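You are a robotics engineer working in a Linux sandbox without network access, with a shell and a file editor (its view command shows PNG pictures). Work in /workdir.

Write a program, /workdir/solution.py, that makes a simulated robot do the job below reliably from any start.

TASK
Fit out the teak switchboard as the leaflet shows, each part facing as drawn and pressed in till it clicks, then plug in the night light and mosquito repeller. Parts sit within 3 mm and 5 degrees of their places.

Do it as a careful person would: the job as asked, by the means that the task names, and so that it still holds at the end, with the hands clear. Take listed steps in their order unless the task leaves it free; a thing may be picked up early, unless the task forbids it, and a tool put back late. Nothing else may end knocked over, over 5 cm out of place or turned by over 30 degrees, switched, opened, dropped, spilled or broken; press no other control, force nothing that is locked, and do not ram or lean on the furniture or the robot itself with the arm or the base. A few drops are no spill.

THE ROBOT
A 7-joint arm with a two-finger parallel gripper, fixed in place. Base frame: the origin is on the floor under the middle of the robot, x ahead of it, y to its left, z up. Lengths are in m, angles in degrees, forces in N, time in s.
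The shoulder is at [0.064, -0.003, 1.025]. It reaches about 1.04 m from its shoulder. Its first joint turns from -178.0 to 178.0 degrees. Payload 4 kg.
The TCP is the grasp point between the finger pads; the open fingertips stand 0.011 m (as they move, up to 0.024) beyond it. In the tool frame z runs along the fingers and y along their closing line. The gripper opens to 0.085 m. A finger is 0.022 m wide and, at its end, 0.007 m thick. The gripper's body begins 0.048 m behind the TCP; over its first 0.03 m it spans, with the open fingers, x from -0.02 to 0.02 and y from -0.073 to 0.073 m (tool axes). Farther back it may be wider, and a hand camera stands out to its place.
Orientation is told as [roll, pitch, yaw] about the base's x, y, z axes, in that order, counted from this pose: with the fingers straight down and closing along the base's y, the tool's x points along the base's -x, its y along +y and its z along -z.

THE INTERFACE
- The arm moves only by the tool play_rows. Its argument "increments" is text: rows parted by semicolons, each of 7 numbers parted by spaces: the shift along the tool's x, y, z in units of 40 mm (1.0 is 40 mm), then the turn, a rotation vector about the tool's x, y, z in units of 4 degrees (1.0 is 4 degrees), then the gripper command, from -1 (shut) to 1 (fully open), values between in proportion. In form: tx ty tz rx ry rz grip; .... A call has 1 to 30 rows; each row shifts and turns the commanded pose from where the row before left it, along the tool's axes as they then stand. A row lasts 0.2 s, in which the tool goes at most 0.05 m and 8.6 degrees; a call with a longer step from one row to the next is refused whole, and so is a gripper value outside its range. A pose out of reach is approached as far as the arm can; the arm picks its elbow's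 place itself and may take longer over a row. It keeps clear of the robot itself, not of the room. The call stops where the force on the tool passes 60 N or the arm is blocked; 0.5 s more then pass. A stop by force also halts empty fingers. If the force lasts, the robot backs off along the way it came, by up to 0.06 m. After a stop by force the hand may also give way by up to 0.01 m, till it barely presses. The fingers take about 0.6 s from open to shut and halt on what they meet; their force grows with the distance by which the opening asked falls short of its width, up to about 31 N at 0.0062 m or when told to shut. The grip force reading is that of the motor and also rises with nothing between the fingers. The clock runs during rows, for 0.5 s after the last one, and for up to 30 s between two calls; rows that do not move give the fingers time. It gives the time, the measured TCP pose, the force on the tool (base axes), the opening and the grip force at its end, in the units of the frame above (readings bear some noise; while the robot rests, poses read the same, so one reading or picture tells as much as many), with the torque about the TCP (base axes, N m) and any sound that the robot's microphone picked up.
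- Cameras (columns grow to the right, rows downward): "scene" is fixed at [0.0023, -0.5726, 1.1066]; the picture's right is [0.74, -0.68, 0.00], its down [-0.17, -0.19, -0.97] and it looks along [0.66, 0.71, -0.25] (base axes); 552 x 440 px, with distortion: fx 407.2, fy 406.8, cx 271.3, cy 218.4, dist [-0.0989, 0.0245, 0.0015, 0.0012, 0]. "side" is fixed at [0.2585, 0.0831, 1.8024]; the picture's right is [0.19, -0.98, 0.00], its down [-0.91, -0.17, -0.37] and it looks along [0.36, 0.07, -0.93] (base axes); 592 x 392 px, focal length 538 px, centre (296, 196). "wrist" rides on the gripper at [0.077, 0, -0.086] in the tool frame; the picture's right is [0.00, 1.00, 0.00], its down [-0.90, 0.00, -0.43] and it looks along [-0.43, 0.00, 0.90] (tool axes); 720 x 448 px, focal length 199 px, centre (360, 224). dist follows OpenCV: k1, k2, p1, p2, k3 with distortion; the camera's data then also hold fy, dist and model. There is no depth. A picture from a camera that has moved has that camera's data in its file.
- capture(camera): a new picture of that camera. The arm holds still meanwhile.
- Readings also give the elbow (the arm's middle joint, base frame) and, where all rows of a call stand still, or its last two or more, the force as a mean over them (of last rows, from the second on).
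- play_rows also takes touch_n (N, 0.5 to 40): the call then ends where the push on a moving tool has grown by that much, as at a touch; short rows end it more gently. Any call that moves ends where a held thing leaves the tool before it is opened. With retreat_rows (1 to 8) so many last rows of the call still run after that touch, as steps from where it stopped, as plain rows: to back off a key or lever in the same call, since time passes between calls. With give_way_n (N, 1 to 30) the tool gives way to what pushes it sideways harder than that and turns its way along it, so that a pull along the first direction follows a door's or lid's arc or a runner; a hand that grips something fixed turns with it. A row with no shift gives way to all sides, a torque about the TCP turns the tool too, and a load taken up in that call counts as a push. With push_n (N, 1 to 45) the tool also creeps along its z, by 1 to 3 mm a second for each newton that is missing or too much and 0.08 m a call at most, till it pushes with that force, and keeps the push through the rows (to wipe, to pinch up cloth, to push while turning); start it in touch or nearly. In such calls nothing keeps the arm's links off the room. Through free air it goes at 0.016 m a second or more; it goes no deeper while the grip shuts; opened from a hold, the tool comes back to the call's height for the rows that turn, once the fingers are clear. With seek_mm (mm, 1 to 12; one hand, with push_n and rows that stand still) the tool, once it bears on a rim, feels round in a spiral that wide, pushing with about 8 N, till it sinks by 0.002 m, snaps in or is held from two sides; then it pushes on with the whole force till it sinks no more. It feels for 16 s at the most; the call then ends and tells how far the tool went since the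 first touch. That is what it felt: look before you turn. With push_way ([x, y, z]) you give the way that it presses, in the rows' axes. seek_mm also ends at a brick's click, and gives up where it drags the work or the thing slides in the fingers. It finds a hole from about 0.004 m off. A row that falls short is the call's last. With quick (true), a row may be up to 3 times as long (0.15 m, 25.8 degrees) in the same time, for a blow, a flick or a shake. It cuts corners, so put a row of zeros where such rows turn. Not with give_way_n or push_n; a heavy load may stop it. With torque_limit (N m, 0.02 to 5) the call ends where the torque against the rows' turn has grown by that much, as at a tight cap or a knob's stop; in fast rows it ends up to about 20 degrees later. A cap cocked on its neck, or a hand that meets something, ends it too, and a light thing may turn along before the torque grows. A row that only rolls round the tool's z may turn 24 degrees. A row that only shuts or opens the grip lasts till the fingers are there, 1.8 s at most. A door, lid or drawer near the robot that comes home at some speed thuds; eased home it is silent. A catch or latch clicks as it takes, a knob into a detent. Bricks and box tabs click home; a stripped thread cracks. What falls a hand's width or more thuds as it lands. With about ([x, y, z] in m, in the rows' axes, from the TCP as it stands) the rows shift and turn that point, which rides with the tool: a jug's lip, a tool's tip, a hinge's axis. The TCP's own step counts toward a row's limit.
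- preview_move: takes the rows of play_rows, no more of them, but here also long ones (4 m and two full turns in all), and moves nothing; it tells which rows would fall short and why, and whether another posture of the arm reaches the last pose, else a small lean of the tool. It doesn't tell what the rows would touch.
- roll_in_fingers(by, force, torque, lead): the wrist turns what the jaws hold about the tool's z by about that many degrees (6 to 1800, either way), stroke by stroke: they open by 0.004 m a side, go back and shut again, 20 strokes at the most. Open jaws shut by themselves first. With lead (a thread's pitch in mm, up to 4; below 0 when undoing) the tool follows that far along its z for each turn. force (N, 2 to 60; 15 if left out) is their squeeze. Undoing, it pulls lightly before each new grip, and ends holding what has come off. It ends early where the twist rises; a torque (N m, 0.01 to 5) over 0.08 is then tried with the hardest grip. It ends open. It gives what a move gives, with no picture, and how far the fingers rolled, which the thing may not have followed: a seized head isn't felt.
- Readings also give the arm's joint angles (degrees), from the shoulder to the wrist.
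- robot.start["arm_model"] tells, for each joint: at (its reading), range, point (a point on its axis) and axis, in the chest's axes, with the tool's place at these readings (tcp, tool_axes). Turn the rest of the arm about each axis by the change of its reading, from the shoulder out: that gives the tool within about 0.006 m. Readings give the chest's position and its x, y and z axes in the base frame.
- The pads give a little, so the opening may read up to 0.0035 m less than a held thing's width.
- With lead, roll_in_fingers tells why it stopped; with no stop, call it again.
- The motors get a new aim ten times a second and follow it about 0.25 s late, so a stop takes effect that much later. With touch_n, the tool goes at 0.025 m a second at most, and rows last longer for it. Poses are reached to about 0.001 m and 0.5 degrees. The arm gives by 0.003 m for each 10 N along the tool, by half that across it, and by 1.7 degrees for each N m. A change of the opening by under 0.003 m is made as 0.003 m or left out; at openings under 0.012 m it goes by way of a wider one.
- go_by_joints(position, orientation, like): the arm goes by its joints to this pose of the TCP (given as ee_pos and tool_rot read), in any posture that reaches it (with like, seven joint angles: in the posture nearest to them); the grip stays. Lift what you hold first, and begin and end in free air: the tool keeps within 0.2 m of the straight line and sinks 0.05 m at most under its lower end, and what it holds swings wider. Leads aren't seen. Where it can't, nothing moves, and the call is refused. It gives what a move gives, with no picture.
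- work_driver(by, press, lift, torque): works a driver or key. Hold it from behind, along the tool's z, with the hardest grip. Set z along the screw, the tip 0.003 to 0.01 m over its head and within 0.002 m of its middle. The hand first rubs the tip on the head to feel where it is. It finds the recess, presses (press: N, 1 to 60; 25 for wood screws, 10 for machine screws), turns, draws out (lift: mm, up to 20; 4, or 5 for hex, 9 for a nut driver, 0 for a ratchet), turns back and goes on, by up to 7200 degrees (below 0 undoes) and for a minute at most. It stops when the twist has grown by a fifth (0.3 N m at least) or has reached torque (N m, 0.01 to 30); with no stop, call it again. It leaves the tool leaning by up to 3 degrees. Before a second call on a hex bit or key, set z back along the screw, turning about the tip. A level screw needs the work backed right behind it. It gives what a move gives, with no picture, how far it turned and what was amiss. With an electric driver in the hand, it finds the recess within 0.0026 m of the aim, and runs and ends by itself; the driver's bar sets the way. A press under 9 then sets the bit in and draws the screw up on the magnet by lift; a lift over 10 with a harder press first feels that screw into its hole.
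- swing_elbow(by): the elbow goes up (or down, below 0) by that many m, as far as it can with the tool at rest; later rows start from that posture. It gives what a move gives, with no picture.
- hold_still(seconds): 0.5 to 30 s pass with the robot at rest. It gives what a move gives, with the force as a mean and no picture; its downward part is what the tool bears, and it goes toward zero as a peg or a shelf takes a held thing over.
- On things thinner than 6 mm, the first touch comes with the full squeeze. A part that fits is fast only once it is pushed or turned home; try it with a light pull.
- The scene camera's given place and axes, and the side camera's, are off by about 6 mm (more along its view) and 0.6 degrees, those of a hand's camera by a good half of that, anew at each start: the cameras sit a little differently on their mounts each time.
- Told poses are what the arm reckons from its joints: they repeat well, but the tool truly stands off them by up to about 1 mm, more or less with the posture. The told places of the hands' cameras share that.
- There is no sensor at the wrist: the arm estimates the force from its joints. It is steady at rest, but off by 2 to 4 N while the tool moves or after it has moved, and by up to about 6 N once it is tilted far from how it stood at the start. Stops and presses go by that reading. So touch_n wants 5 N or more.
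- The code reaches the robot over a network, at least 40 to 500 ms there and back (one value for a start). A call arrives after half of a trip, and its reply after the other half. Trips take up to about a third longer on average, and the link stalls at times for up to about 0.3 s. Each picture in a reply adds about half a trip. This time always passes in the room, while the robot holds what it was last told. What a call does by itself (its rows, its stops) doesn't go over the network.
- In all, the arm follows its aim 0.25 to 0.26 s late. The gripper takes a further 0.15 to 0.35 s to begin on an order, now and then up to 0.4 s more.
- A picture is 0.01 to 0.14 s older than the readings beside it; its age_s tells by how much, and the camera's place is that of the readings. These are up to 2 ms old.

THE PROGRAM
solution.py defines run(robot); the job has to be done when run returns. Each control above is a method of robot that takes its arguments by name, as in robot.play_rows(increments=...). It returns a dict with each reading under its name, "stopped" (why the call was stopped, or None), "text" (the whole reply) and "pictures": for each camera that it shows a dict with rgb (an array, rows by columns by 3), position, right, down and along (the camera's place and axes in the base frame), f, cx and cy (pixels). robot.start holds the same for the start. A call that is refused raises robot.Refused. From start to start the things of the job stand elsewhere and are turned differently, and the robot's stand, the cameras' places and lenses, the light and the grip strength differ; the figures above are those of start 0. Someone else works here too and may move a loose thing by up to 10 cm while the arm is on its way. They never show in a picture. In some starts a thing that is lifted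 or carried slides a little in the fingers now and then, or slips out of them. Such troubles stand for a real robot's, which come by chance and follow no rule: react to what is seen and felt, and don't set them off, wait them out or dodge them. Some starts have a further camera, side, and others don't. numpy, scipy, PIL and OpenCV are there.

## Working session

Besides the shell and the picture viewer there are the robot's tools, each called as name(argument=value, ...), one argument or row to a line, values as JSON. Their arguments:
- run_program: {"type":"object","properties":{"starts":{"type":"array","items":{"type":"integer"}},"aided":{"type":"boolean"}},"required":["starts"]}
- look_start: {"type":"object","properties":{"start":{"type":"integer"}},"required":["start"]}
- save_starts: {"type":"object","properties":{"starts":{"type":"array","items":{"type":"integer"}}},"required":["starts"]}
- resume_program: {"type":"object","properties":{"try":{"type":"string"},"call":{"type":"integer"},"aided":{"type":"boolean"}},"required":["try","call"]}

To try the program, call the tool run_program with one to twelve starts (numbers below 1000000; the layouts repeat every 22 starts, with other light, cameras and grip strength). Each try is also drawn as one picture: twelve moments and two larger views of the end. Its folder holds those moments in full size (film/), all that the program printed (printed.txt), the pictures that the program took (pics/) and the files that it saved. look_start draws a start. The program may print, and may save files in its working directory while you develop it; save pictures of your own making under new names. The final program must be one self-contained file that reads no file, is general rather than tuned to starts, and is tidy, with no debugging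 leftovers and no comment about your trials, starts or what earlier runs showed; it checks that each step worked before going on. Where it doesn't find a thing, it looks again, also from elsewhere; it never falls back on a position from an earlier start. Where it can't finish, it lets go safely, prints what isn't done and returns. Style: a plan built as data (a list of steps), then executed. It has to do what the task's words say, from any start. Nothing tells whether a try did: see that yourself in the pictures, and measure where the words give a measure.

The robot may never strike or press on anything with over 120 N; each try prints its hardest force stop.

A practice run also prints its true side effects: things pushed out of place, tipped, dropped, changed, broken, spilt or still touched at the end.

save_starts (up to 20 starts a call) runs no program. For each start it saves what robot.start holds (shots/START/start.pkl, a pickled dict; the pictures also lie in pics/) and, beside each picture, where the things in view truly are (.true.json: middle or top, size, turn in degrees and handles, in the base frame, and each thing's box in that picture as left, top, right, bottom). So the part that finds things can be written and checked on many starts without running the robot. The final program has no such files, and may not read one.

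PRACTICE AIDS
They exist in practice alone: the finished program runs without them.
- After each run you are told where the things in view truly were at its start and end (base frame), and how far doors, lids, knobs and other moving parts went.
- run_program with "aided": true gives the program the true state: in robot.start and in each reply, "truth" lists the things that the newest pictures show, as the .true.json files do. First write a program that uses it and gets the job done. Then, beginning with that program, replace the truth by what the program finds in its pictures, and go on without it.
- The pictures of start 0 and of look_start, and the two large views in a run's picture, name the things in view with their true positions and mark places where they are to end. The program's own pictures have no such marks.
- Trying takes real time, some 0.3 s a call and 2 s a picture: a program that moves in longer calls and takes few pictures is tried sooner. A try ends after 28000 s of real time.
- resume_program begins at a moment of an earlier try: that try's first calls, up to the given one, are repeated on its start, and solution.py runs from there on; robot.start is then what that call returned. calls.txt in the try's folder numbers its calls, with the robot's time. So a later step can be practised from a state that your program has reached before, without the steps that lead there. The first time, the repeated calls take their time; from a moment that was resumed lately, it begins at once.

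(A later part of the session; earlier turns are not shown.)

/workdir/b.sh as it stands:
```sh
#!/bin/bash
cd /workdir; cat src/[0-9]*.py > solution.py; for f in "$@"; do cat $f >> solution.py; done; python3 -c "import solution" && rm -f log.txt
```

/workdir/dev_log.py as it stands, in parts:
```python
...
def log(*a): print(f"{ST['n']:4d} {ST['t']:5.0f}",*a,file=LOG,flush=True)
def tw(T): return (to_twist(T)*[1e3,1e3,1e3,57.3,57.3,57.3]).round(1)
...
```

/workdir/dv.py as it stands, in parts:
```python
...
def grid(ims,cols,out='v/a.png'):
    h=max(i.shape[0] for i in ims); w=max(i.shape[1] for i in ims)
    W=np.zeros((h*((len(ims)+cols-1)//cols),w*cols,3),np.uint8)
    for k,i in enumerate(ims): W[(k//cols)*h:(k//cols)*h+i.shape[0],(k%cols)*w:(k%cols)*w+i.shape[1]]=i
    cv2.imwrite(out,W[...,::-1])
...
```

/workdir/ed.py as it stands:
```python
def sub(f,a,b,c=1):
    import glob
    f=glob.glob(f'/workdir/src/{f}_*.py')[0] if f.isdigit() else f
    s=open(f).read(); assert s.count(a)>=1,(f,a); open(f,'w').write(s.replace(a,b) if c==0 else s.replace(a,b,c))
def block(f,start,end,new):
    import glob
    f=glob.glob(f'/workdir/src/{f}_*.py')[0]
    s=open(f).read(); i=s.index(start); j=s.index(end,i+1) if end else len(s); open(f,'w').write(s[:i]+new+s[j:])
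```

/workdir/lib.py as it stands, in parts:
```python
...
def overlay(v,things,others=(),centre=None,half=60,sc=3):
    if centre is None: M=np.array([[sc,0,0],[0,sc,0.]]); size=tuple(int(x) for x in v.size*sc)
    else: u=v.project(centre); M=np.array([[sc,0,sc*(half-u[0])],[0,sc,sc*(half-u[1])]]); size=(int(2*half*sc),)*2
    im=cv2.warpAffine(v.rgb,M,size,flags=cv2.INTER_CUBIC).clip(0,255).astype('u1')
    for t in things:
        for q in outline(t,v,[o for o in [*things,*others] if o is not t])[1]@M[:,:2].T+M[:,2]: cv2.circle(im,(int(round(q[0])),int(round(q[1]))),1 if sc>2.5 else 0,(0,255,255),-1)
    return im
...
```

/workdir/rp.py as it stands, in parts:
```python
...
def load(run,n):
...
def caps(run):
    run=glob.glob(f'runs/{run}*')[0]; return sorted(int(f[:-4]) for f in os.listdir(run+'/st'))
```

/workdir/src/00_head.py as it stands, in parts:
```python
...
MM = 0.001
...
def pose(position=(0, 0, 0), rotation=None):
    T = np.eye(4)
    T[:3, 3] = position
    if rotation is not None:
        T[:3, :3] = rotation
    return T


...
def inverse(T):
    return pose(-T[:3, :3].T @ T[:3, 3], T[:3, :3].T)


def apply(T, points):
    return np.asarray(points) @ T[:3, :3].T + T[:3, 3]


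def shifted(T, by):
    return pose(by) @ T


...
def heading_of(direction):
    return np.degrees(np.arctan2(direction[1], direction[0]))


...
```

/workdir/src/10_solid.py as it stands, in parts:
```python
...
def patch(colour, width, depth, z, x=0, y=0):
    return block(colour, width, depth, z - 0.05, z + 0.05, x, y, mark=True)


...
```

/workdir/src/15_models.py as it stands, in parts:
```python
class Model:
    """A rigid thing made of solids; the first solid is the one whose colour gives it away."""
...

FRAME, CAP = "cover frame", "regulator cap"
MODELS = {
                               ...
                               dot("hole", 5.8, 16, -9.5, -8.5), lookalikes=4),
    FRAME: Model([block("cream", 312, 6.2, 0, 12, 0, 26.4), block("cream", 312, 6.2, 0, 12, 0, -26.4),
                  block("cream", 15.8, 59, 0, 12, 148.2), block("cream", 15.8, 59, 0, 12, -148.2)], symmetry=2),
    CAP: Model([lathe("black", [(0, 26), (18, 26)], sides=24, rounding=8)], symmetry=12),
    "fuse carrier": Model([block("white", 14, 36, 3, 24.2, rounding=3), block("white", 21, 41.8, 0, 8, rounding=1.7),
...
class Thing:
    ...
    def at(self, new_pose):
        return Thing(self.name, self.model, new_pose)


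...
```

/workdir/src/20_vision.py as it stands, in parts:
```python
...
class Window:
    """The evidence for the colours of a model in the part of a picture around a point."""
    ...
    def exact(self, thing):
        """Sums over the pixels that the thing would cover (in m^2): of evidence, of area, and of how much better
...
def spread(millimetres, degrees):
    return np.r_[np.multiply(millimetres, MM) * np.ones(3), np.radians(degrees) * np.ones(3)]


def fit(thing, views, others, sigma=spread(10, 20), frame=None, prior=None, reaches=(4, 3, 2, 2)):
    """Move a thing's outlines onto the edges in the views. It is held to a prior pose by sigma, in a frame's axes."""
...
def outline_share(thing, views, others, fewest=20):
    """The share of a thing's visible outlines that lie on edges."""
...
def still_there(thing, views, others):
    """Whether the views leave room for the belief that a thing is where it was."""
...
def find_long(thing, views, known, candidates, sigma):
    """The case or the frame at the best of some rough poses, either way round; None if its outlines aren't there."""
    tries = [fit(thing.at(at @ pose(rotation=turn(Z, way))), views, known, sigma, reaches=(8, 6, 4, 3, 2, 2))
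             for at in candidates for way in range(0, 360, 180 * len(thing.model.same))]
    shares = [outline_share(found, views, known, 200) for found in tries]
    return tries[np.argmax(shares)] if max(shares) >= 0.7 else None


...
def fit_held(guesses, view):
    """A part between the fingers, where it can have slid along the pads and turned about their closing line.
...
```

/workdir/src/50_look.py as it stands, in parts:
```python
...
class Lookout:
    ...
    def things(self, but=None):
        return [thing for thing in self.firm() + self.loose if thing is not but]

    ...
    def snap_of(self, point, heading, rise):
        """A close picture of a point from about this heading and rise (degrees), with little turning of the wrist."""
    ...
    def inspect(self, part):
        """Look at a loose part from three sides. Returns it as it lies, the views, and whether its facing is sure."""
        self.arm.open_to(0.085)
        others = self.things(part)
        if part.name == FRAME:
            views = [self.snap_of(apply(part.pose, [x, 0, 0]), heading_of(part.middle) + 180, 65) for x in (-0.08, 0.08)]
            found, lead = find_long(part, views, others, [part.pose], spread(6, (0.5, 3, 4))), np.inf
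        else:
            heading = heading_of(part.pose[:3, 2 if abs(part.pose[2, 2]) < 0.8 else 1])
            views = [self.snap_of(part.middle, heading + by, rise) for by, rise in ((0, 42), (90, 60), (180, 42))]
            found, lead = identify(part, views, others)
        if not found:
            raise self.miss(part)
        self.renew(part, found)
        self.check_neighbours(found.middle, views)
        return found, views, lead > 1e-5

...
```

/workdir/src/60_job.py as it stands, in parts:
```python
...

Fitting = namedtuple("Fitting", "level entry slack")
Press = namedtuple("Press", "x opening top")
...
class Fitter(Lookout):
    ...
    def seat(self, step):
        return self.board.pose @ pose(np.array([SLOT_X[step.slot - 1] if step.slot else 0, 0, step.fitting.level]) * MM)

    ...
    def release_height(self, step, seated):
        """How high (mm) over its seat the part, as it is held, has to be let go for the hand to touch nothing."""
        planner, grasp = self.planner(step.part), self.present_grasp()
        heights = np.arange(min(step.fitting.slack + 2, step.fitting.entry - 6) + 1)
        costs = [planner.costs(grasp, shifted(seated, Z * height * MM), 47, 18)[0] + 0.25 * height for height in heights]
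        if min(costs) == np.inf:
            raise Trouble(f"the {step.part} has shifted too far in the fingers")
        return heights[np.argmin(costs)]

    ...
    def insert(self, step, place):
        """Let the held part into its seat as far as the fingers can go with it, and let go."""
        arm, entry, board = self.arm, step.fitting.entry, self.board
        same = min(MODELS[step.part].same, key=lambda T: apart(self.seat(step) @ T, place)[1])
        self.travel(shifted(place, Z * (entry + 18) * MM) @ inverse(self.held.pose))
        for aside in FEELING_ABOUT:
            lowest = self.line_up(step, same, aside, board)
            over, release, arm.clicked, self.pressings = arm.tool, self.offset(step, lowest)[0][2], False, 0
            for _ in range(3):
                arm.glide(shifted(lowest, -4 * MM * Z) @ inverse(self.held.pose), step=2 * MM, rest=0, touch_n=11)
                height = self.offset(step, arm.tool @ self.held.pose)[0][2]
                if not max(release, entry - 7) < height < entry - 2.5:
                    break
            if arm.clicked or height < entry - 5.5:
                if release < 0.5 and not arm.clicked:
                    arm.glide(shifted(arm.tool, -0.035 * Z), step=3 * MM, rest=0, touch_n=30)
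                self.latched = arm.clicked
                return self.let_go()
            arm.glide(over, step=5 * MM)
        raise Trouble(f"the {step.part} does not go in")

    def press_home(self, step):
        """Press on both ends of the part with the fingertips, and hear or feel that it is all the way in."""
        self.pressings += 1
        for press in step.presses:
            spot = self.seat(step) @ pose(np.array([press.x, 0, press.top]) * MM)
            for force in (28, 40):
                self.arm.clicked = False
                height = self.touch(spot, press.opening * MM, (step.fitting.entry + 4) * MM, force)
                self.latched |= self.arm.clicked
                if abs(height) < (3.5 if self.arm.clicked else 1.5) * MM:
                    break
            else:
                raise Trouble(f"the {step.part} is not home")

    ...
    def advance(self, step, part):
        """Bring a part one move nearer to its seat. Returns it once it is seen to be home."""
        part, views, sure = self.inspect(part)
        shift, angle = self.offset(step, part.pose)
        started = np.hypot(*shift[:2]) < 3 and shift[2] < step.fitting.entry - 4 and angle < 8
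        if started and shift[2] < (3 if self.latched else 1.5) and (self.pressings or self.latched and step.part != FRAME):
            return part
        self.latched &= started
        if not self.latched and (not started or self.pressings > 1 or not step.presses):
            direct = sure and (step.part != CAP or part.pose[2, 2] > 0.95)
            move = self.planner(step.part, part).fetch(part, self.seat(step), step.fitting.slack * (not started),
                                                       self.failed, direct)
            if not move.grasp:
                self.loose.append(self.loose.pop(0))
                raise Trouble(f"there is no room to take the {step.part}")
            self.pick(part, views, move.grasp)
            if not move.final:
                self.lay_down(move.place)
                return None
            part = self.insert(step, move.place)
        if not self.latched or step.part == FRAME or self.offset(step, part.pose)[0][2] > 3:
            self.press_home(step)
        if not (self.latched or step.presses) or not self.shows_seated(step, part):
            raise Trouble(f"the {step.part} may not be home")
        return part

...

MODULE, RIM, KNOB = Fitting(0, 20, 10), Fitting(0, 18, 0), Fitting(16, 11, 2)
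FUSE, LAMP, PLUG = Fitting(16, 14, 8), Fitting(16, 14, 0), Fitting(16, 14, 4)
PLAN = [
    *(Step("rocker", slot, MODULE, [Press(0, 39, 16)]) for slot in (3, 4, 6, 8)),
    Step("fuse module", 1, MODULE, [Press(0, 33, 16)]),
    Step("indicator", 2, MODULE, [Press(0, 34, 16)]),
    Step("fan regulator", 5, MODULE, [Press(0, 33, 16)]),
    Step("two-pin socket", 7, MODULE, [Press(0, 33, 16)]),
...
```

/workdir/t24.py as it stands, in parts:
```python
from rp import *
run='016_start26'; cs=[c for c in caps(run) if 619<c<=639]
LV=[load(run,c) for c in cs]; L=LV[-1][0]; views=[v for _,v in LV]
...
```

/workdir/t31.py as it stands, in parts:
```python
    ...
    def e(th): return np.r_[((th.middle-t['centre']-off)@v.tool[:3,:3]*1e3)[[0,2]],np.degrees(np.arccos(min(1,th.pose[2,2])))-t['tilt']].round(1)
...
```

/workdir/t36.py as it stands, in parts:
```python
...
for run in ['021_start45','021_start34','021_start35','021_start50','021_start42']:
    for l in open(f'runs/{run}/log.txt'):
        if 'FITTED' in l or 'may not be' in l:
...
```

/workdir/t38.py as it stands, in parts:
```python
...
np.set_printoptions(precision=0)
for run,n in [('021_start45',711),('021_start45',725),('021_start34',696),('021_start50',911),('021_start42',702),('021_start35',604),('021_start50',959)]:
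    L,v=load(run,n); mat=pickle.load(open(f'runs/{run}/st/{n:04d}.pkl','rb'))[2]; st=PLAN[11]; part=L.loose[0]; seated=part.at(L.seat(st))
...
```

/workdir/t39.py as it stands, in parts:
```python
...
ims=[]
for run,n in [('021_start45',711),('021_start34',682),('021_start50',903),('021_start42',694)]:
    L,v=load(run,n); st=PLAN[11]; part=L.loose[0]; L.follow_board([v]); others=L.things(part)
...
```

View /workdir/v/a.png

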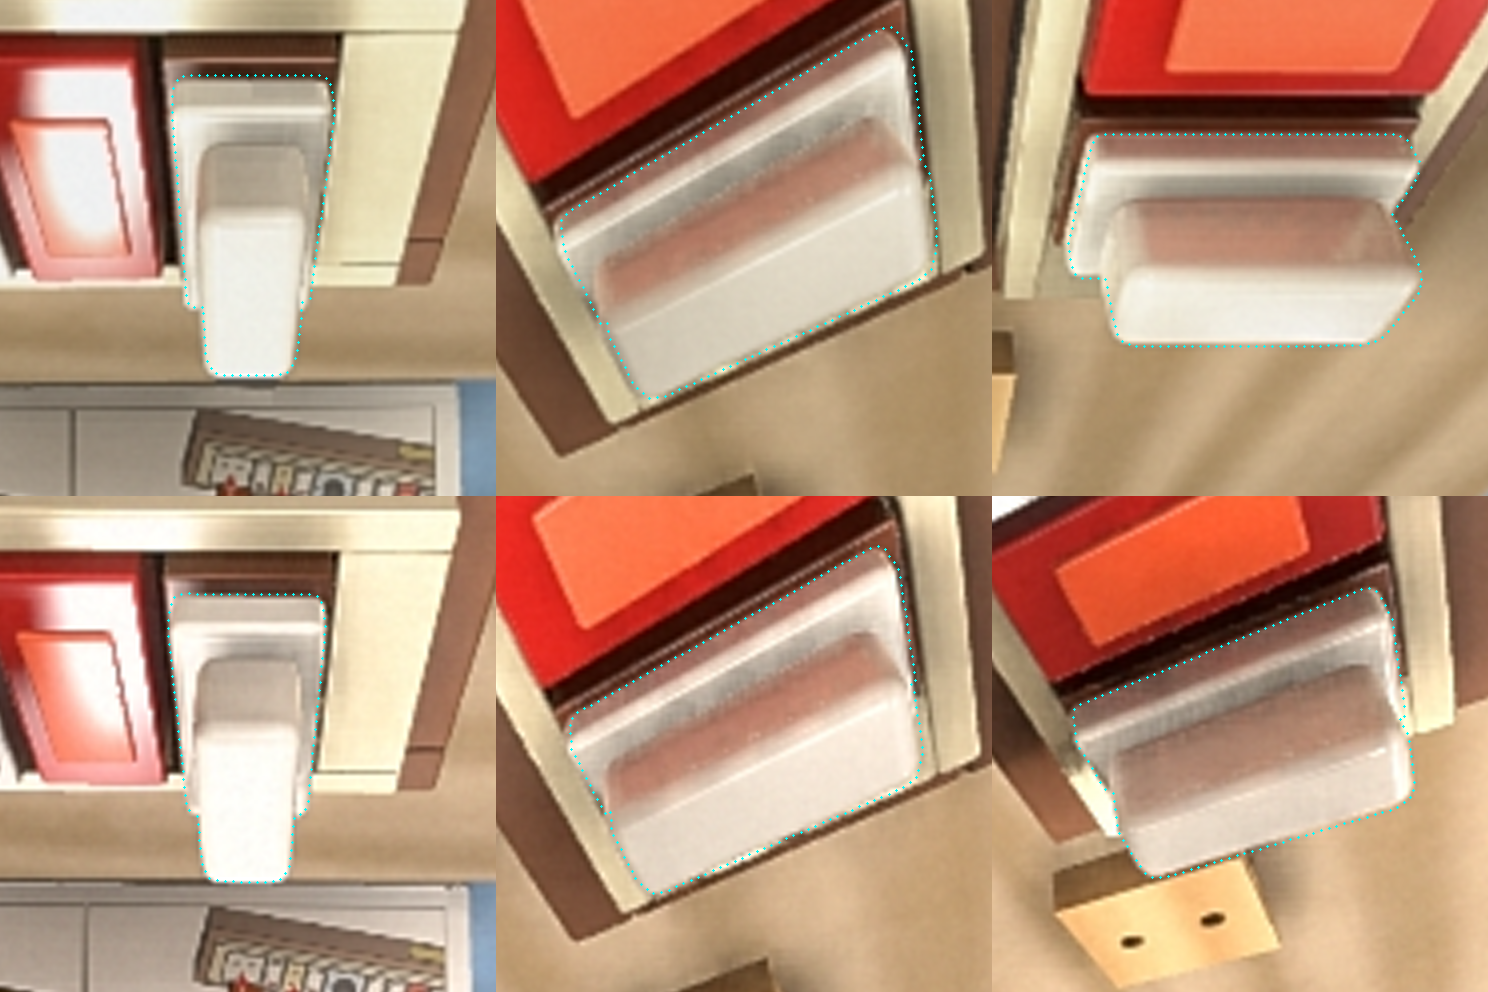

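```bash
cd /workdir && export OMP_NUM_THREADS=1 OPENBLAS_NUM_THREADS=1; cat > /tmp/e.py <<'EOF'
import sys; sys.path.insert(0,'/workdir')
from ed import *
sub('60','def press_home(self, step):','def press_home(self, step, part):')
sub('60','self.press_home(step)','self.press_home(step, part)')
sub('60','''                self.latched |= self.arm.clicked
''','''                self.latched |= self.arm.clicked
                part.pose = shifted(part.pose, Z * (spot[2, 3] - press.top * MM + max(height, 0) - part.pose[2, 3]))
''')
EOF
python3 /tmp/e.py; awk '$1>=490 && $1<=604' runs/021_start42/log.txt | cut -c1-200
```

```text
 494  1167 inspect cover frame [   1. -128.  -34.] moved [5.  1.7] ERR [ 1.7  4.  -4.4] tilt 1.3/0 yaw 89.8/-90.0 True
 494  1167 plan 1.8 w 59 c 0.9 y [ 0. -1.  0.] 1 > 0 final [0. 0. 0.] ptilt 0
 501  1188 picked 58.8 refit [-0.4 -0.1  0.2 -0.5 -0.1  0. ] short [0.9 0.  0.4]
 506  1199     held d [-1.1 -0.3 -3.5] [ 0.2 -0.1  0.1] true d [-2.5  0.1 -3.7] sh 0.67 ERR [ 0.4 -1.3 -0.2] tilt 0.4/2 yaw -90.0/90.0
 506  1199     board True [-0.   0.4 -0. ]
 510  1208     held d [ 0.1 -0.3 -3.5] [-0.2  0.1  0.1] true d [-2.5  0.5 -3.8] sh 0.66 ERR [ 0.9 -2.6 -0.3] tilt 0.1/2 yaw -90.0/90.0
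 510  1208     board True [ 0.1  0.4 -0. ]
 514  1215     held d [ 0.3 -0.3 -3.5] [0.  0.1 0.1] true d [-2.2 -0.1 -3.9] sh 0.65 ERR [ 0.2 -2.5 -0.4] tilt 0.2/2 yaw -90.0/90.0
 514  1215     board True [ 0.1  0.4 -0. ]
 517  1221     held d [ 0.3 -0.3 -3.6] [ 0.3 -0.   0.2] true d [-2.2  0.1 -4.2] sh 0.67 ERR [ 0.5 -2.4 -0.6] tilt 0.4/2 yaw -90.1/90.0
 517  1221     board True [ 0.2  0.5 -0. ]
 517  1221       off [0. 0. 2.] 0.0
 518  1224       off [-0.2 -0.3 16. ] 0.6
 520  1226     held d [ 0.2 -0.3 -3.6] [-0.1  0.   0.1] true d [-2.3  0.  -3.8] sh 0.65 ERR [ 0.3 -2.6 -0.2] tilt 0.4/1 yaw -90.1/90.0
 520  1226     board True [ 0.   0.4 -0. ]
 522  1229     held d [ 0.2 -0.3 -3.5] [-0.1  0.1  0.1] true d [-2.3  0.5 -4.1] sh 0.66 ERR [ 0.8 -2.5 -0.6] tilt 0.2/2 yaw -90.0/90.0
 522  1229     board True [ 0.2  0.4 -0. ]
 522  1229       off [-0. -0.  2.] 0.0
 523  1232       off [-0.   0.3 10.9] 0.8
 525  1235 let go [-0.   0.3 10.9  0.1 -0.7 -0.3] False
 532  1249 touch 9.4
 538  1261 touch 9.2
 538  1261 TROUBLE the cover frame is not home
 543  1268 inspect cover frame [-3.  0. 13.] moved [4.6 2. ] ERR [ 0.2 -0.5 -1.1] tilt 2.6/3 yaw -89.9/90.0 True
 543  1268       off [-2.8 -0.3  7.3] 2.6
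 550  1282 touch 10.8
 556  1295 touch 10.7
 556  1295 TROUBLE the cover frame is not home
 561  1301 inspect cover frame [-4.  1. 13.] moved [1.9 0.3] ERR [ 0.7  0.6 -1.8] tilt 2.9/3 yaw -90.0/90.0 True
 561  1301       off [-3.8  1.2  6.7] 2.9
 561  1301 plan 1.8 w 59 c 0.9 y [ 0. -1.  0.] 3 > 0 final [-0. -0.  0.] ptilt 0
 567  1313 picked 58.8 refit [ 0.5 -0.2  0.4 -0.3  0.   0. ] short [0.3 0.  1. ]
 570  1315     held d [ 0.  -0.3 -1.2] [-0.5 -0.   0.3] true d [ 0.1  0.2 -1.3] sh 0.8 ERR [ 0.5  0.1 -0.1] tilt 0.6/1 yaw -90.3/90.0
 570  1315     board True [0.3 0.8 0. ]
 574  1323     held d [ 0.  -0.3 -1.3] [-0.3  0.1  0.2] true d [-0.2 -0.  -1.5] sh 0.81 ERR [ 0.3 -0.3 -0.3] tilt 0.2/1 yaw -89.7/90.0
 574  1323     board True [0.3 0.7 0. ]
 578  1331     held d [-0.  -0.3 -1.2] [-0.3  0.1  0.2] true d [ 0.3 -0.4 -2. ] sh 0.81 ERR [-0.1  0.4 -0.8] tilt 0.2/1 yaw -89.7/90.0
 578  1331     board True [ 0.3  0.6 -0. ]
 580  1334     held d [-0.  -0.3 -1.2] [-0.3  0.1  0.2] true d [ 0.5 -0.4 -2. ] sh 0.82 ERR [-0.2  0.5 -0.9] tilt 0.4/1 yaw -89.7/90.0
 580  1334     board True [0.2 0.6 0. ]
 583  1343       off [-0.  0.  0.] 0.0
 584  1346       off [-0.   0.6  5.8] 0.4
 585  1349   heard snap
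 587  1352 let go [ 0.2  0.  -1.6  0.4 -0.3 -0.1] True
 593  1363 touch 0.3
 597  1371 touch 0.4
 603  1385 touch 0.8
 604  1385     board True [-0.8  0.7  0. ]
 604  1385       off [ 0.1 -0.3  0.3] 1.0
 604  1385 FITTED cover frame ERR [-0.1  1.4 -0.4] tilt 0.0/0 yaw -89.9/90.0 real 1308 cpu 247 pics 137
```

```bash
cd /workdir && export OMP_NUM_THREADS=1 OPENBLAS_NUM_THREADS=1; grep -h "inspect cover" runs/021*/log.txt runs/016*/log.txt | cut -c1-150; cat > t40.py <<'EOF'
from rp import *
np.set_printoptions(precision=1)
run='021_start42'; c=caps(run); k=c.index(494); V=[load(run,m)[1] for m in c[k-1:k+1]]; L,v=load(run,494)
part=[t for t in L.loose if t.name==FRAME][0]; others=L.things(part)
f=find_long(part,V,others,[part.pose],spread(6,(0.5,3,4))); print(outline_share(f,V,others),outline_share(part,V,others),tw(inverse(L.bench)@f.pose),tw(inverse(L.bench)@part.pose))
g=fit(part,V,others,spread(6,(0.5,3,4)),reaches=(4,3,2,2)); print(outline_share(g,V,others),tw(inverse(L.bench)@g.pose))
dv.grid([overlay(v,[f],others,None,sc=2) for v in V],1)
EOF
python3 t40.py
```

```text
 482  1154 inspect cover frame [  -2. -128.  -32.] moved [3.9 1.6] ERR [ 1.4  1.7 -3.1] tilt 1.2/0 yaw 89.7/-90.0 True
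 461  1043 inspect cover frame [  -2. -128.  -32.] moved [3.6 1.3] ERR [ 2.   2.1 -2.5] tilt 1.1/0 yaw 89.6/-90.0 True
 494  1167 inspect cover frame [   1. -128.  -34.] moved [5.  1.7] ERR [ 1.7  4.  -4.4] tilt 1.3/0 yaw 89.8/-90.0 True
 543  1268 inspect cover frame [-3.  0. 13.] moved [4.6 2. ] ERR [ 0.2 -0.5 -1.1] tilt 2.6/3 yaw -89.9/90.0 True
 561  1301 inspect cover frame [-4.  1. 13.] moved [1.9 0.3] ERR [ 0.7  0.6 -1.8] tilt 2.9/3 yaw -90.0/90.0 True
 562  1361 inspect cover frame [   0. -130.  -31.] moved [1.4 0.8] ERR [ 0.1  0.1 -0.9] tilt 0.7/0 yaw 90.2/-90.0 True
 762  1718 inspect cover frame [  -0. -130.  -30.] moved [1.  0.9] ERR [ 0.5  0.7 -0.4] tilt 0.8/0 yaw 89.9/-90.0 True
 612  1411 inspect cover frame [   0. -130.  -30.] moved [1.2 1.2] ERR [ 1.1 -0.4 -0.6] tilt 0.9/0 yaw 90.0/-90.0 True
 502  1166 inspect cover frame [  -2. -129.  -32.] moved [3.1 1.2] ERR [ 1.4  2.3 -1.6] tilt 0.9/0 yaw 89.8/-90.0 True
 471  1058 inspect cover frame [   1. -130.  -31.] moved [1.2 0.8] ERR [ 0.3 -0.5 -1. ] tilt 0.5/0 yaw 90.1/-90.0 True
 511  1134 inspect cover frame [ 3.  1. 13.] moved [3.2 3. ] ERR [ 0.2  1.3 -1.6] tilt 3.2/3 yaw -90.1/90.0 True
 525  1157 inspect cover frame [ 5.  1. 13.] moved [2.1 0.6] ERR [-0.3 -0.6 -1.1] tilt 3.5/3 yaw -89.6/90.0 True
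0.8219814241486069 0.6380090497737556 [   1.5 -128.4  -39.9   -1.    -1.8  179.8] [  -0.  -130.4  -35.7   -0.    -0.6 -180. ]
0.7956656346749226 [   1.  -130.3  -34.6   -2.7    0.5 -179.5]
```

View /workdir/v/a.png

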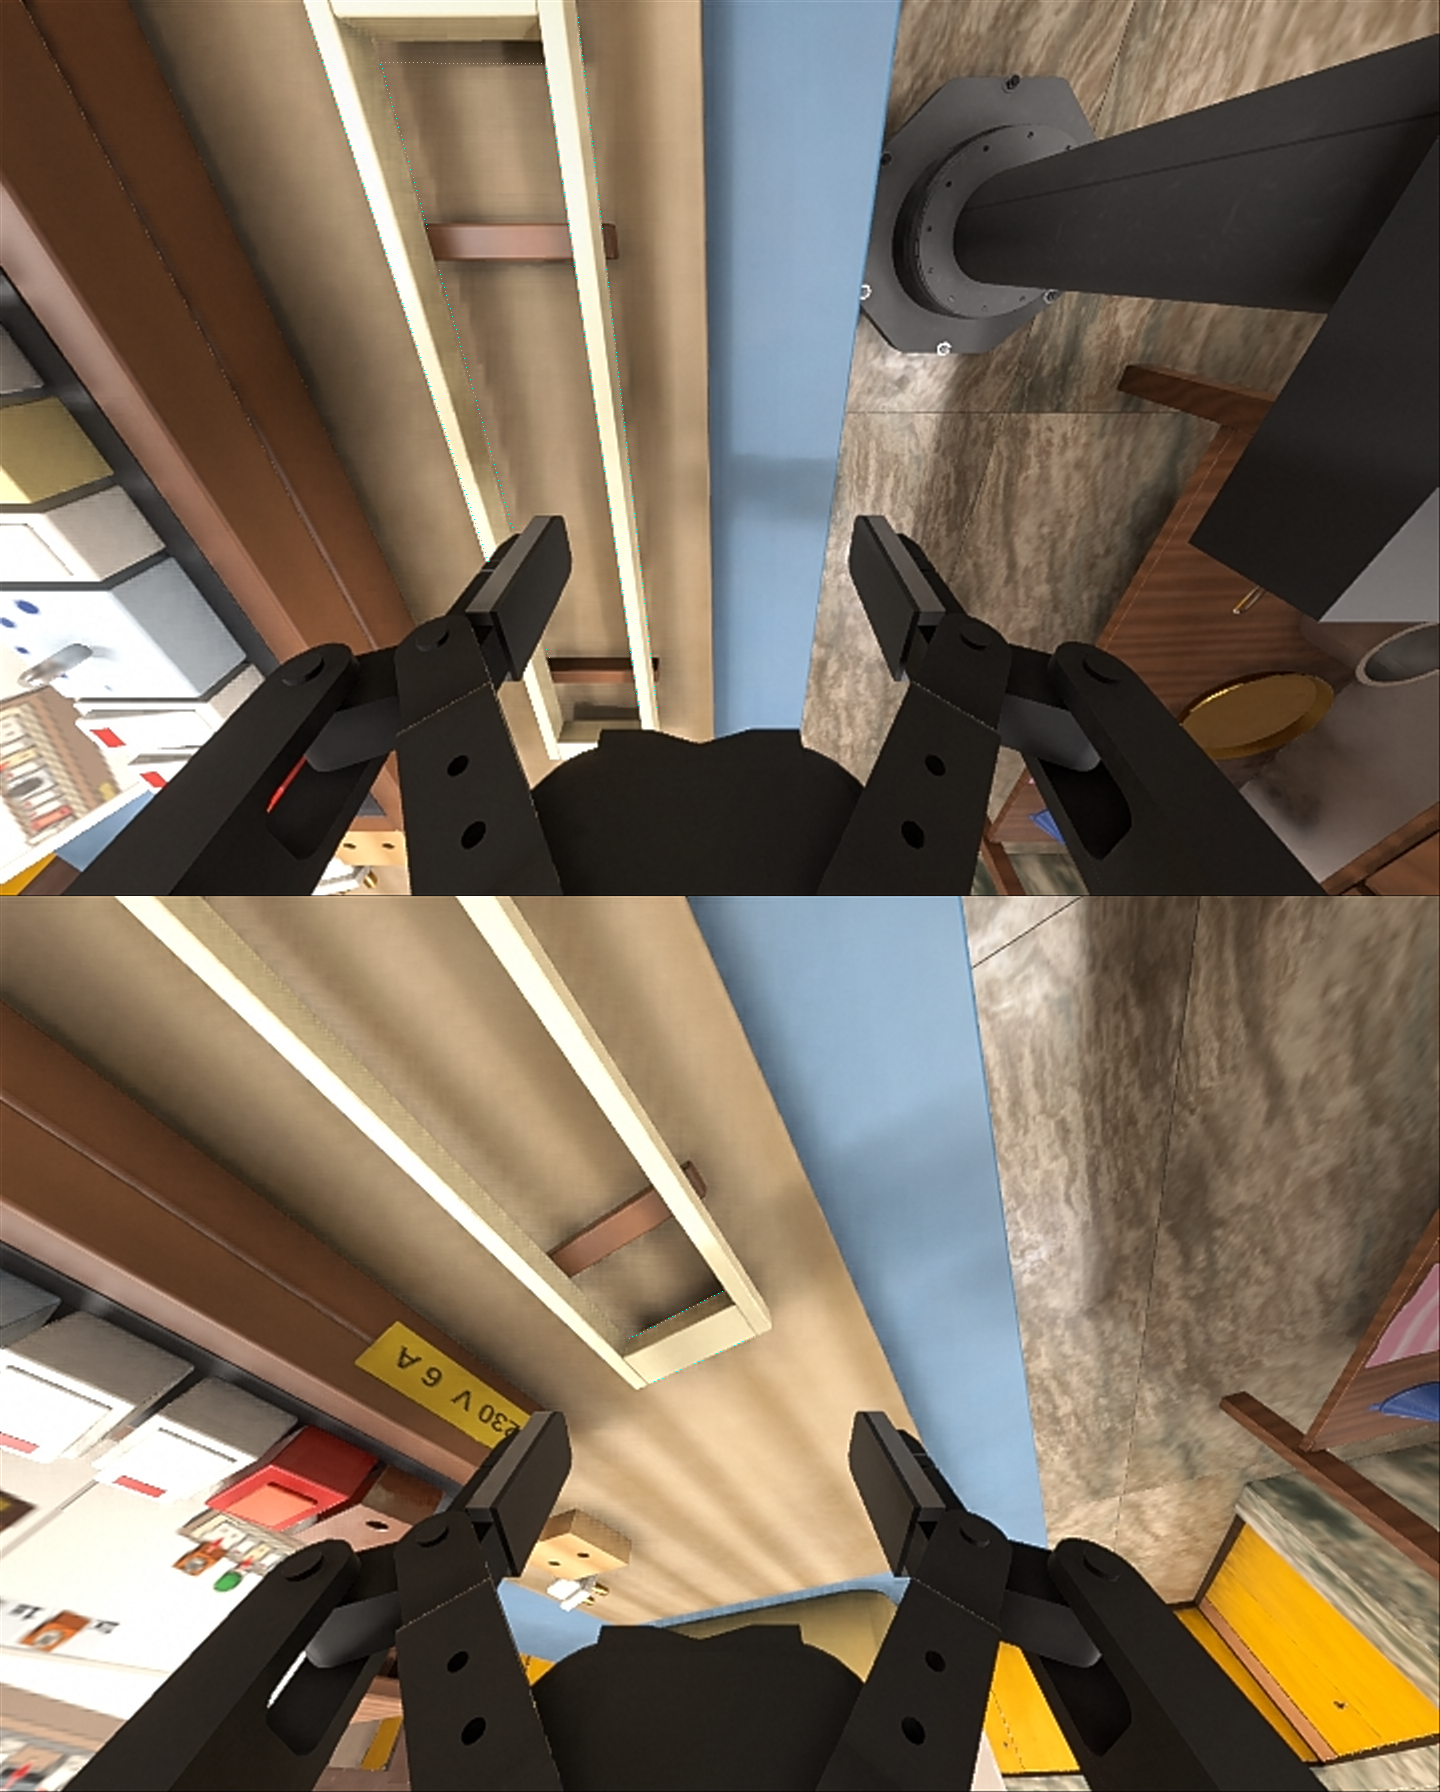

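```bash
cd /workdir && export OMP_NUM_THREADS=1 OPENBLAS_NUM_THREADS=1; cat > t41.py <<'EOF'
from rp import *
np.set_printoptions(precision=1)
def tr(L): return [q for q in L.truth if q['name']=='cover frame'][0]['centre']
for run in ['021_start45','021_start34','021_start35','021_start42','021_start50','016_start22','016_start26','016_start33']:
    c=caps(run); state=0; out=''
    for l in open(f'runs/{run}/log.txt'):
        if 'inspect cover' in l:
            n=int(l[:4]); k=c.index(n); V=[load(run,m)[1] for m in c[k-1:k+1]]; L,v=load(run,n); part=[t for t in L.loose if t.name==FRAME][0]; others=L.things(part)
            f=find_long(part,V,others,[part.pose],spread(6,(0.5,3,4))); state=1
            if not f: out+=' NONE'; state=0; continue
            out+=f'\n   insp {(f.middle-tr(L))*1e3} t{180-np.degrees(np.arccos(-f.pose[2,2])):.1f} s{outline_share(f,V,others):.2f}'
            v2=load(run,c[k+1])[1]; st=still_there(f,[v2],others); g=fit(f,[*V,v2],others,spread(2,3),reaches=(3,2)); out+=f' pick {(g.middle-tr(L))*1e3} {st}'
        elif state and 'held d' in l and state<3:
            L,v=load(run,int(l[:4])); state+=1
            h,sh=fit_held([L.held.at(v.tool@inverse(L.grasp[0]))],v); out+=f' held {(h.middle-tr(L))*1e3} {sh:.2f}'
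        elif 'FITTED cover' in l: 
            L,v=load(run,int(l[:4])); part=L.loose[0]; s=part.at(L.seat(PLAN[9])); e=Window(v,s.model,s.middle,L.things(part),0).exact(s); out+=f' seated {e[0]/e[1]:.1f}'; break
    print(run,out)
EOF
python3 t41.py; cat > /tmp/e.py <<'EOF'
import sys; sys.path.insert(0,'/workdir')
from ed import *
sub('15','''    FRAME: Model([block("cream", 312, 6.2, 0, 12, 0, 26.4), block("cream", 312, 6.2, 0, 12, 0, -26.4),
                  block("cream", 15.8, 59, 0, 12, 148.2), block("cream", 15.8, 59, 0, 12, -148.2)], symmetry=2),
''','''    FRAME: cover_frame(),
''')
sub('15','''FRAME, CAP =''','''def cover_frame():
    """Only its top looks cream; its walls lie in shade and look like the mat."""
    bars = [(312, 6.2, 0, 26.4), (312, 6.2, 0, -26.4), (15.8, 59, 148.2, 0), (15.8, 59, -148.2, 0)]
    return Model([*(patch("cream", w, d, 12, x, y) for w, d, x, y in bars),
                  *(block("mat", w, d, 0, 11.9, x, y) for w, d, x, y in bars)], symmetry=2)


FRAME, CAP =''')
EOF
python3 /tmp/e.py; python3 t41.py
```

```text
021_start45 
   insp [ 0.1  0.1 -0.9] t0.7 s0.88 pick [ 0.1  0.6 -1.1] True held [ 0.2  0.7 -0.6] 0.80 held [-0.7  0.3 -0.3] 0.81 seated 3.0
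021_start34 
   insp [ 1.4  1.7 -3.1] t1.2 s0.83 pick [ 0.5  0.1 -2.1] True held [ 0.2 -0.8 -0.7] 0.78 held [-0.1 -0.6 -0.7] 0.78 seated 3.3
021_start35 
   insp [ 2.   2.1 -2.5] t1.1 s0.84 pick [ 1.5  1.2 -1.9] True held [ 0.3  0.1 -1. ] 0.76 held [-0.  -0.7 -0.9] 0.75 seated 2.7
021_start42 
   insp [ 1.7  4.  -4.4] t1.3 s0.82 pick [ 1.7  3.6 -4.2] True held [ 0.4 -1.3 -0.2] 0.67 held [ 0.9 -2.6 -0.3] 0.66
   insp [ 0.2 -0.5 -1.1] t2.6 s0.97 pick [ 0.2 -0.4 -1. ] True
   insp [ 0.7  0.6 -1.8] t2.9 s0.90 pick [ 0.5  0.1 -1.3] True held [ 0.5  0.1 -0.1] 0.80 held [ 0.3 -0.3 -0.3] 0.81 seated 3.3
021_start50 
   insp [ 0.5  0.7 -0.4] t0.8 s0.84 pick [ 0.4  0.5 -0.4] True held [-0.   0.3 -0.5] 0.83 held [-0.1  0.7 -0.8] 0.82 seated 2.8
016_start22 
   insp [ 1.1 -0.4 -0.6] t0.9 s0.79 pick [ 1.  -0.1 -1. ] True held [-0.1  0.1 -0.6] 0.74 held [ 0.8 -0.7 -0.6] 0.79 seated 3.2
016_start26 
   insp [ 1.4  2.3 -1.6] t0.9 s0.83 pick [ 0.8  1.3 -1. ] True held [ 0.6 -0.6 -0.3] 0.85 held [ 0.4  0.  -0.3] 0.85 seated 2.9
016_start33 
   insp [ 0.3 -0.5 -1. ] t0.5 s0.83 pick [ 0.1  0.1 -0.8] True held [ 0.3  1.1 -1.1] 0.79 held [-0.4  1.3 -0.5] 0.86
   insp [ 0.2  1.3 -1.6] t3.2 s0.86 pick [ 0.2  0.9 -1.6] True
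   insp [-0.3 -0.6 -1.1] t3.5 s0.84 pick [-0.2  0.3 -1.1] True held [ 0.1  0.  -0.7] 0.82 held [ 0.2 -0.1 -1.1] 0.81 seated 3.4
021_start45 
   insp [-0.1  0.9 -0.2] t0.7 s0.96 pick [ 0.   0.7 -0.5] True held [ 0.2  0.7 -0.4] 0.70 held [-0.7  0.3 -0.1] 0.71 seated 3.1
021_start34 
   insp [ 0.1 -0.5 -0.6] t0.6 s0.96 pick [ 0.2 -0.9 -0.8] True held [ 0.3 -0.7 -0.7] 0.66 held [ 0.  -0.6 -0.7] 0.66 seated 3.3
021_start35 
   insp [ 1.4  1.3 -1.3] t0.4 s0.91 pick [ 0.5  0.1 -0.2] True held [ 0.3  0.1 -1.1] 0.59 held [-0.  -0.7 -0.9] 0.61 seated 2.8
021_start42 
   insp [ 1.7  3.7 -4.1] t1.0 s0.90 pick [ 0.8  2.8 -3.1] True held [ 0.5 -2.   0.2] 0.52 held [ 0.9 -2.5 -0.1] 0.58
   insp [ 0.1 -0.3 -0.5] t2.7 s0.94 pick [ 0.1  0.4 -0.7] True
   insp [ 0.3  0.  -0.7] t2.7 s0.91 pick [ 0.5  0.3 -1. ] True held [0.5 0.  0.3] 0.64 held [ 0.3 -0.3  0.1] 0.71 seated 3.4
021_start50 
   insp [ 0.3  0.2 -0.2] t0.6 s0.96 pick [ 0.4  0.4 -0.3] True held [ 0.   0.3 -0.4] 0.66 held [-0.2  0.7 -1. ] 0.64 seated 2.8
016_start22 
   insp [ 1.1  0.1 -0.8] t0.1 s0.90 pick [ 1.   0.  -0.8] True held [-0.2  0.1 -0.6] 0.61 held [ 0.7 -0.7 -0.3] 0.70 seated 3.2
016_start26 
   insp [ 0.9  1.3 -0.8] t0.1 s0.97 pick [ 0.6  0.9 -0.4] True held [ 0.7 -0.7  0.1] 0.70 held [ 0.5 -0.   0. ] 0.78 seated 2.8
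016_start33 
   insp [ 0.8  0.7 -1.9] t0.3 s0.95 pick [ 0.1  0.  -0.6] True held [ 0.3  1.2 -0.8] 0.64 held [-0.4  1.5 -0.3] 0.81
   insp [ 0.2  0.7 -1.2] t3.3 s0.87 pick [ 0.1  0.4 -1.2] True
   insp [-0.2 -0.2 -1. ] t3.3 s0.90 pick [-0.2  0.2 -1.1] True held [ 0.1  0.1 -0.4] 0.78 held [ 0.2  0.  -0.9] 0.79 seated 3.4
```

```bash
cd /workdir && export OMP_NUM_THREADS=1 OPENBLAS_NUM_THREADS=1; cat > t40.py <<'EOF'
from rp import *
np.set_printoptions(precision=1)
run='021_start42'; c=caps(run); k=c.index(494); V=[load(run,m)[1] for m in c[k-1:k+2]]; L,v=load(run,494)
part=[t for t in L.loose if t.name==FRAME][0]; others=L.things(part)
f=find_long(part,V[:2],others,[part.pose],spread(6,(0.5,3,4))); print(outline_share(f,V,others),outline_share(part,V,others),tw(inverse(L.bench)@f.pose),tw(inverse(L.bench)@part.pose))
g=fit(part,V,others,spread(6,(0.5,3,4)),reaches=(4,3,2,2)); print(outline_share(g,V,others),tw(inverse(L.bench)@g.pose))
ims=[]
for t in (f,part):
  for v in V:
    ends=[apply(t.pose,[x,0,0.01]) for x in (-0.14,0.14)]; e=min(ends,key=lambda p:np.linalg.norm(p-v.eye))
    ims.append(overlay(v,[t],others,e,82,3))
dv.grid(ims,3)
EOF
python3 t40.py
```

```text
0.593562874251497 0.7749453750910416 [   1.9 -128.4  -39.7   -0.9   -1.3  179.8] [  -0.  -130.4  -35.7   -0.    -0.6 -180. ]
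0.8560830860534124 [   3.7 -130.2  -36.7    0.2   -1.6 -179.9]
```

View /workdir/v/a.png

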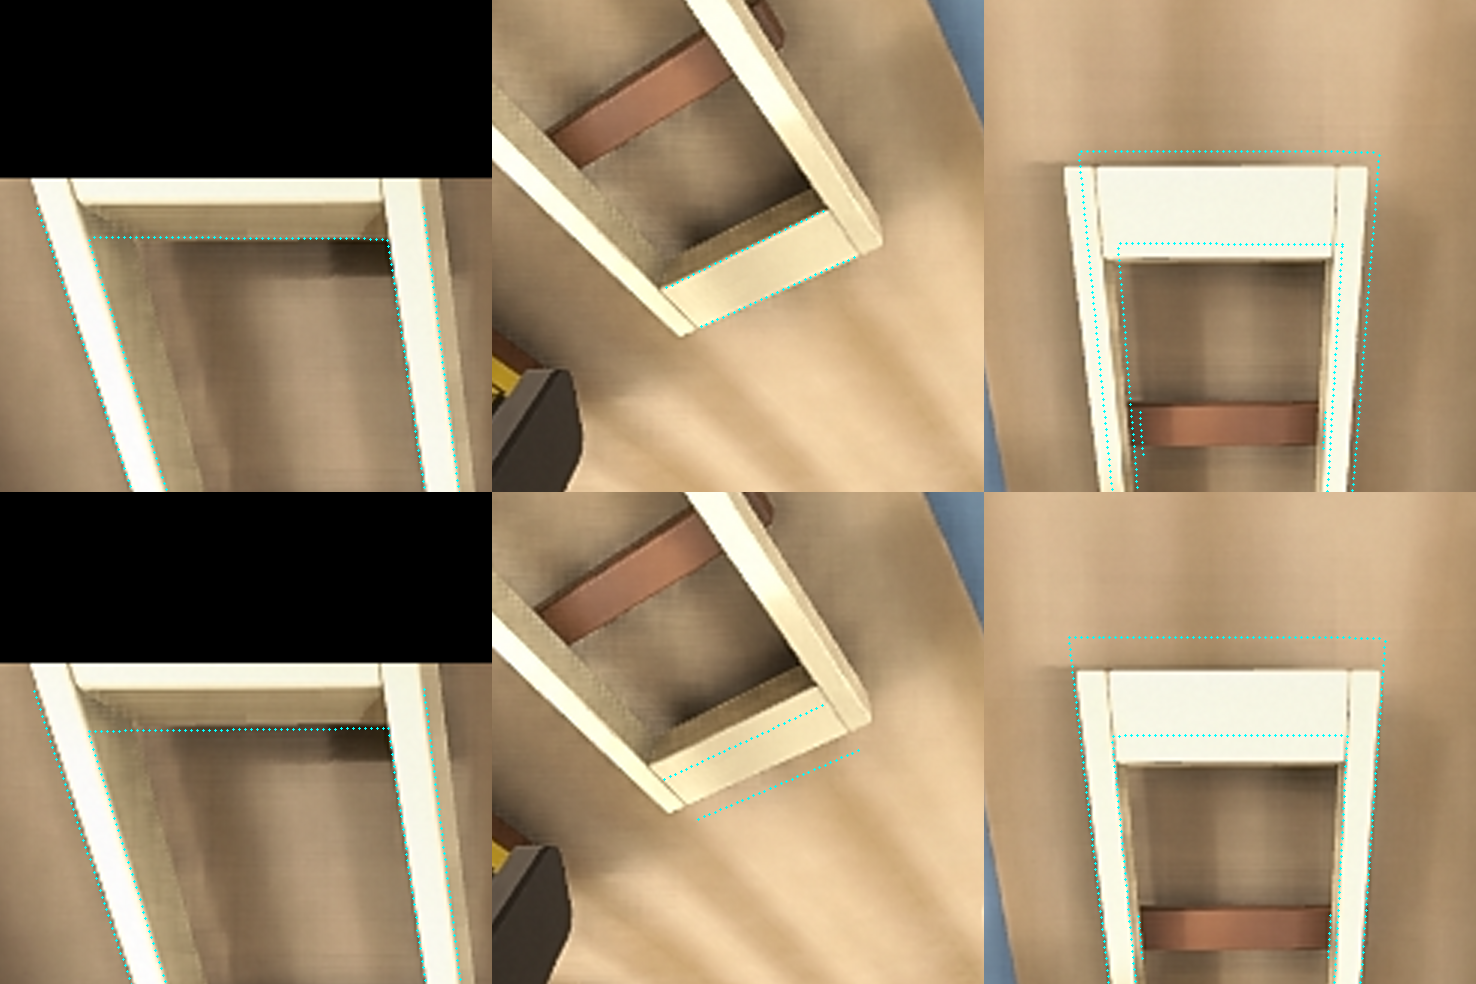

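```bash
cd /workdir && export OMP_NUM_THREADS=1 OPENBLAS_NUM_THREADS=1; cat > /tmp/e.py <<'EOF'
import sys; sys.path.insert(0,'/workdir')
from ed import *
sub('50','''            views = [self.snap_of(apply(part.pose, [x, 0, 0]), heading_of(part.middle) + 180, 65) for x in (-0.08, 0.08)]
            found, lead = find_long(part, views, others, [part.pose], spread(6, (0.5, 3, 4))), np.inf
''','''            views = [self.snap_of(apply(part.pose, [x, 0, 0]), heading_of(part.middle) + 180, 75) for x in (-0.135, 0.135)]
            guesses = [part.pose @ pose(X * along) for along in (0, -0.007, 0.007)]
            found, lead = find_long(part, views, others, guesses, spread(6, (0.5, 3, 4))), np.inf
''')
sub('60','Fitting = namedtuple("Fitting", "level entry slack")','''# A seat's level over the case's top; then, as heights over the seat: where the part meets the mouth, below which it
# has surely found its way in, and up to which it may be let go before it is pressed home. All in mm.
Fitting = namedtuple("Fitting", "level entry inside slack")''')
sub('60','''MODULE, RIM, KNOB = Fitting(0, 20, 10), Fitting(0, 18, 0), Fitting(16, 11, 2)
FUSE, LAMP, PLUG = Fitting(16, 14, 8), Fitting(16, 14, 0), Fitting(16, 14, 4)''','''MODULE, RIM, KNOB = Fitting(0, 20, 14.5, 10), Fitting(0, 18, 8, 0), Fitting(16, 11, 5.5, 2)
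FUSE, LAMP, PLUG = Fitting(16, 14, 8.5, 8), Fitting(16, 14, 8.5, 0), Fitting(16, 14, 8.5, 4)''')
sub('60','arm, entry, board = self.arm, step.fitting.entry, self.board','arm, (_, entry, inside, _), board = self.arm, step.fitting, self.board')
sub('60','max(release, entry - 7) < height','max(release, inside - 1.5) < height')
sub('60','if arm.clicked or height < entry - 5.5:','if arm.clicked or height < inside:')
sub('60','step.fitting.entry - 6) + 1)','step.fitting.inside - 0.5) + 1)')
sub('60','shift[2] < step.fitting.entry - 4 and','shift[2] < step.fitting.inside + 1.5 and')
EOF
python3 /tmp/e.py; sed -i 's/f=find_long(part,V,others,\[part.pose\],/f=find_long(part,V,others,[part.pose@pose(X*a) for a in (0,-.007,.007)],/' t41.py; python3 t41.py | grep -v '^0' | cut -c1-90; ./b.sh dev_log.py
```

```text
   insp [ 0.7  3.6 -2.5] t0.3 s0.98 pick [ 0.3  3.7 -2.3] True held [ 0.2  0.7 -0.4] 0.70 
   insp [ 0.1 -0.5 -0.6] t0.6 s0.96 pick [ 0.2 -0.9 -0.8] True held [ 0.3 -0.7 -0.7] 0.66 
   insp [ 1.4  1.3 -1.3] t0.4 s0.91 pick [ 0.5  0.1 -0.2] True held [ 0.3  0.1 -1.1] 0.59 
   insp [ 1.7  3.7 -4.1] t1.0 s0.90 pick [ 0.8  2.8 -3.1] True held [ 0.5 -2.   0.2] 0.52 
   insp [ 0.1 -0.4 -0.5] t2.7 s0.94 pick [ 0.2  0.4 -0.7] True
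   insp [ 0.3  0.  -0.7] t2.7 s0.91 pick [ 0.5  0.3 -1. ] True held [0.5 0.  0.3] 0.64 hel
   insp [ 0.3  0.2 -0.2] t0.6 s0.96 pick [ 0.4  0.4 -0.3] True held [ 0.   0.3 -0.4] 0.66 
   insp [ 1.1  0.1 -0.8] t0.1 s0.90 pick [ 1.   0.  -0.8] True held [-0.2  0.1 -0.6] 0.61 
   insp [ 0.9  1.3 -0.8] t0.1 s0.97 pick [ 0.6  0.9 -0.4] True held [ 0.7 -0.7  0.1] 0.70 
   insp [ 0.8  0.7 -1.9] t0.3 s0.95 pick [ 0.1  0.  -0.6] True held [ 0.3  1.2 -0.8] 0.64 
   insp [ 0.2  0.7 -1.2] t3.3 s0.87 pick [ 0.1  0.4 -1.2] True
   insp [-0.2 -0.3 -1. ] t3.4 s0.90 pick [-0.2  0.2 -1.1] True held [ 0.1  0.1 -0.4] 0.78 
```

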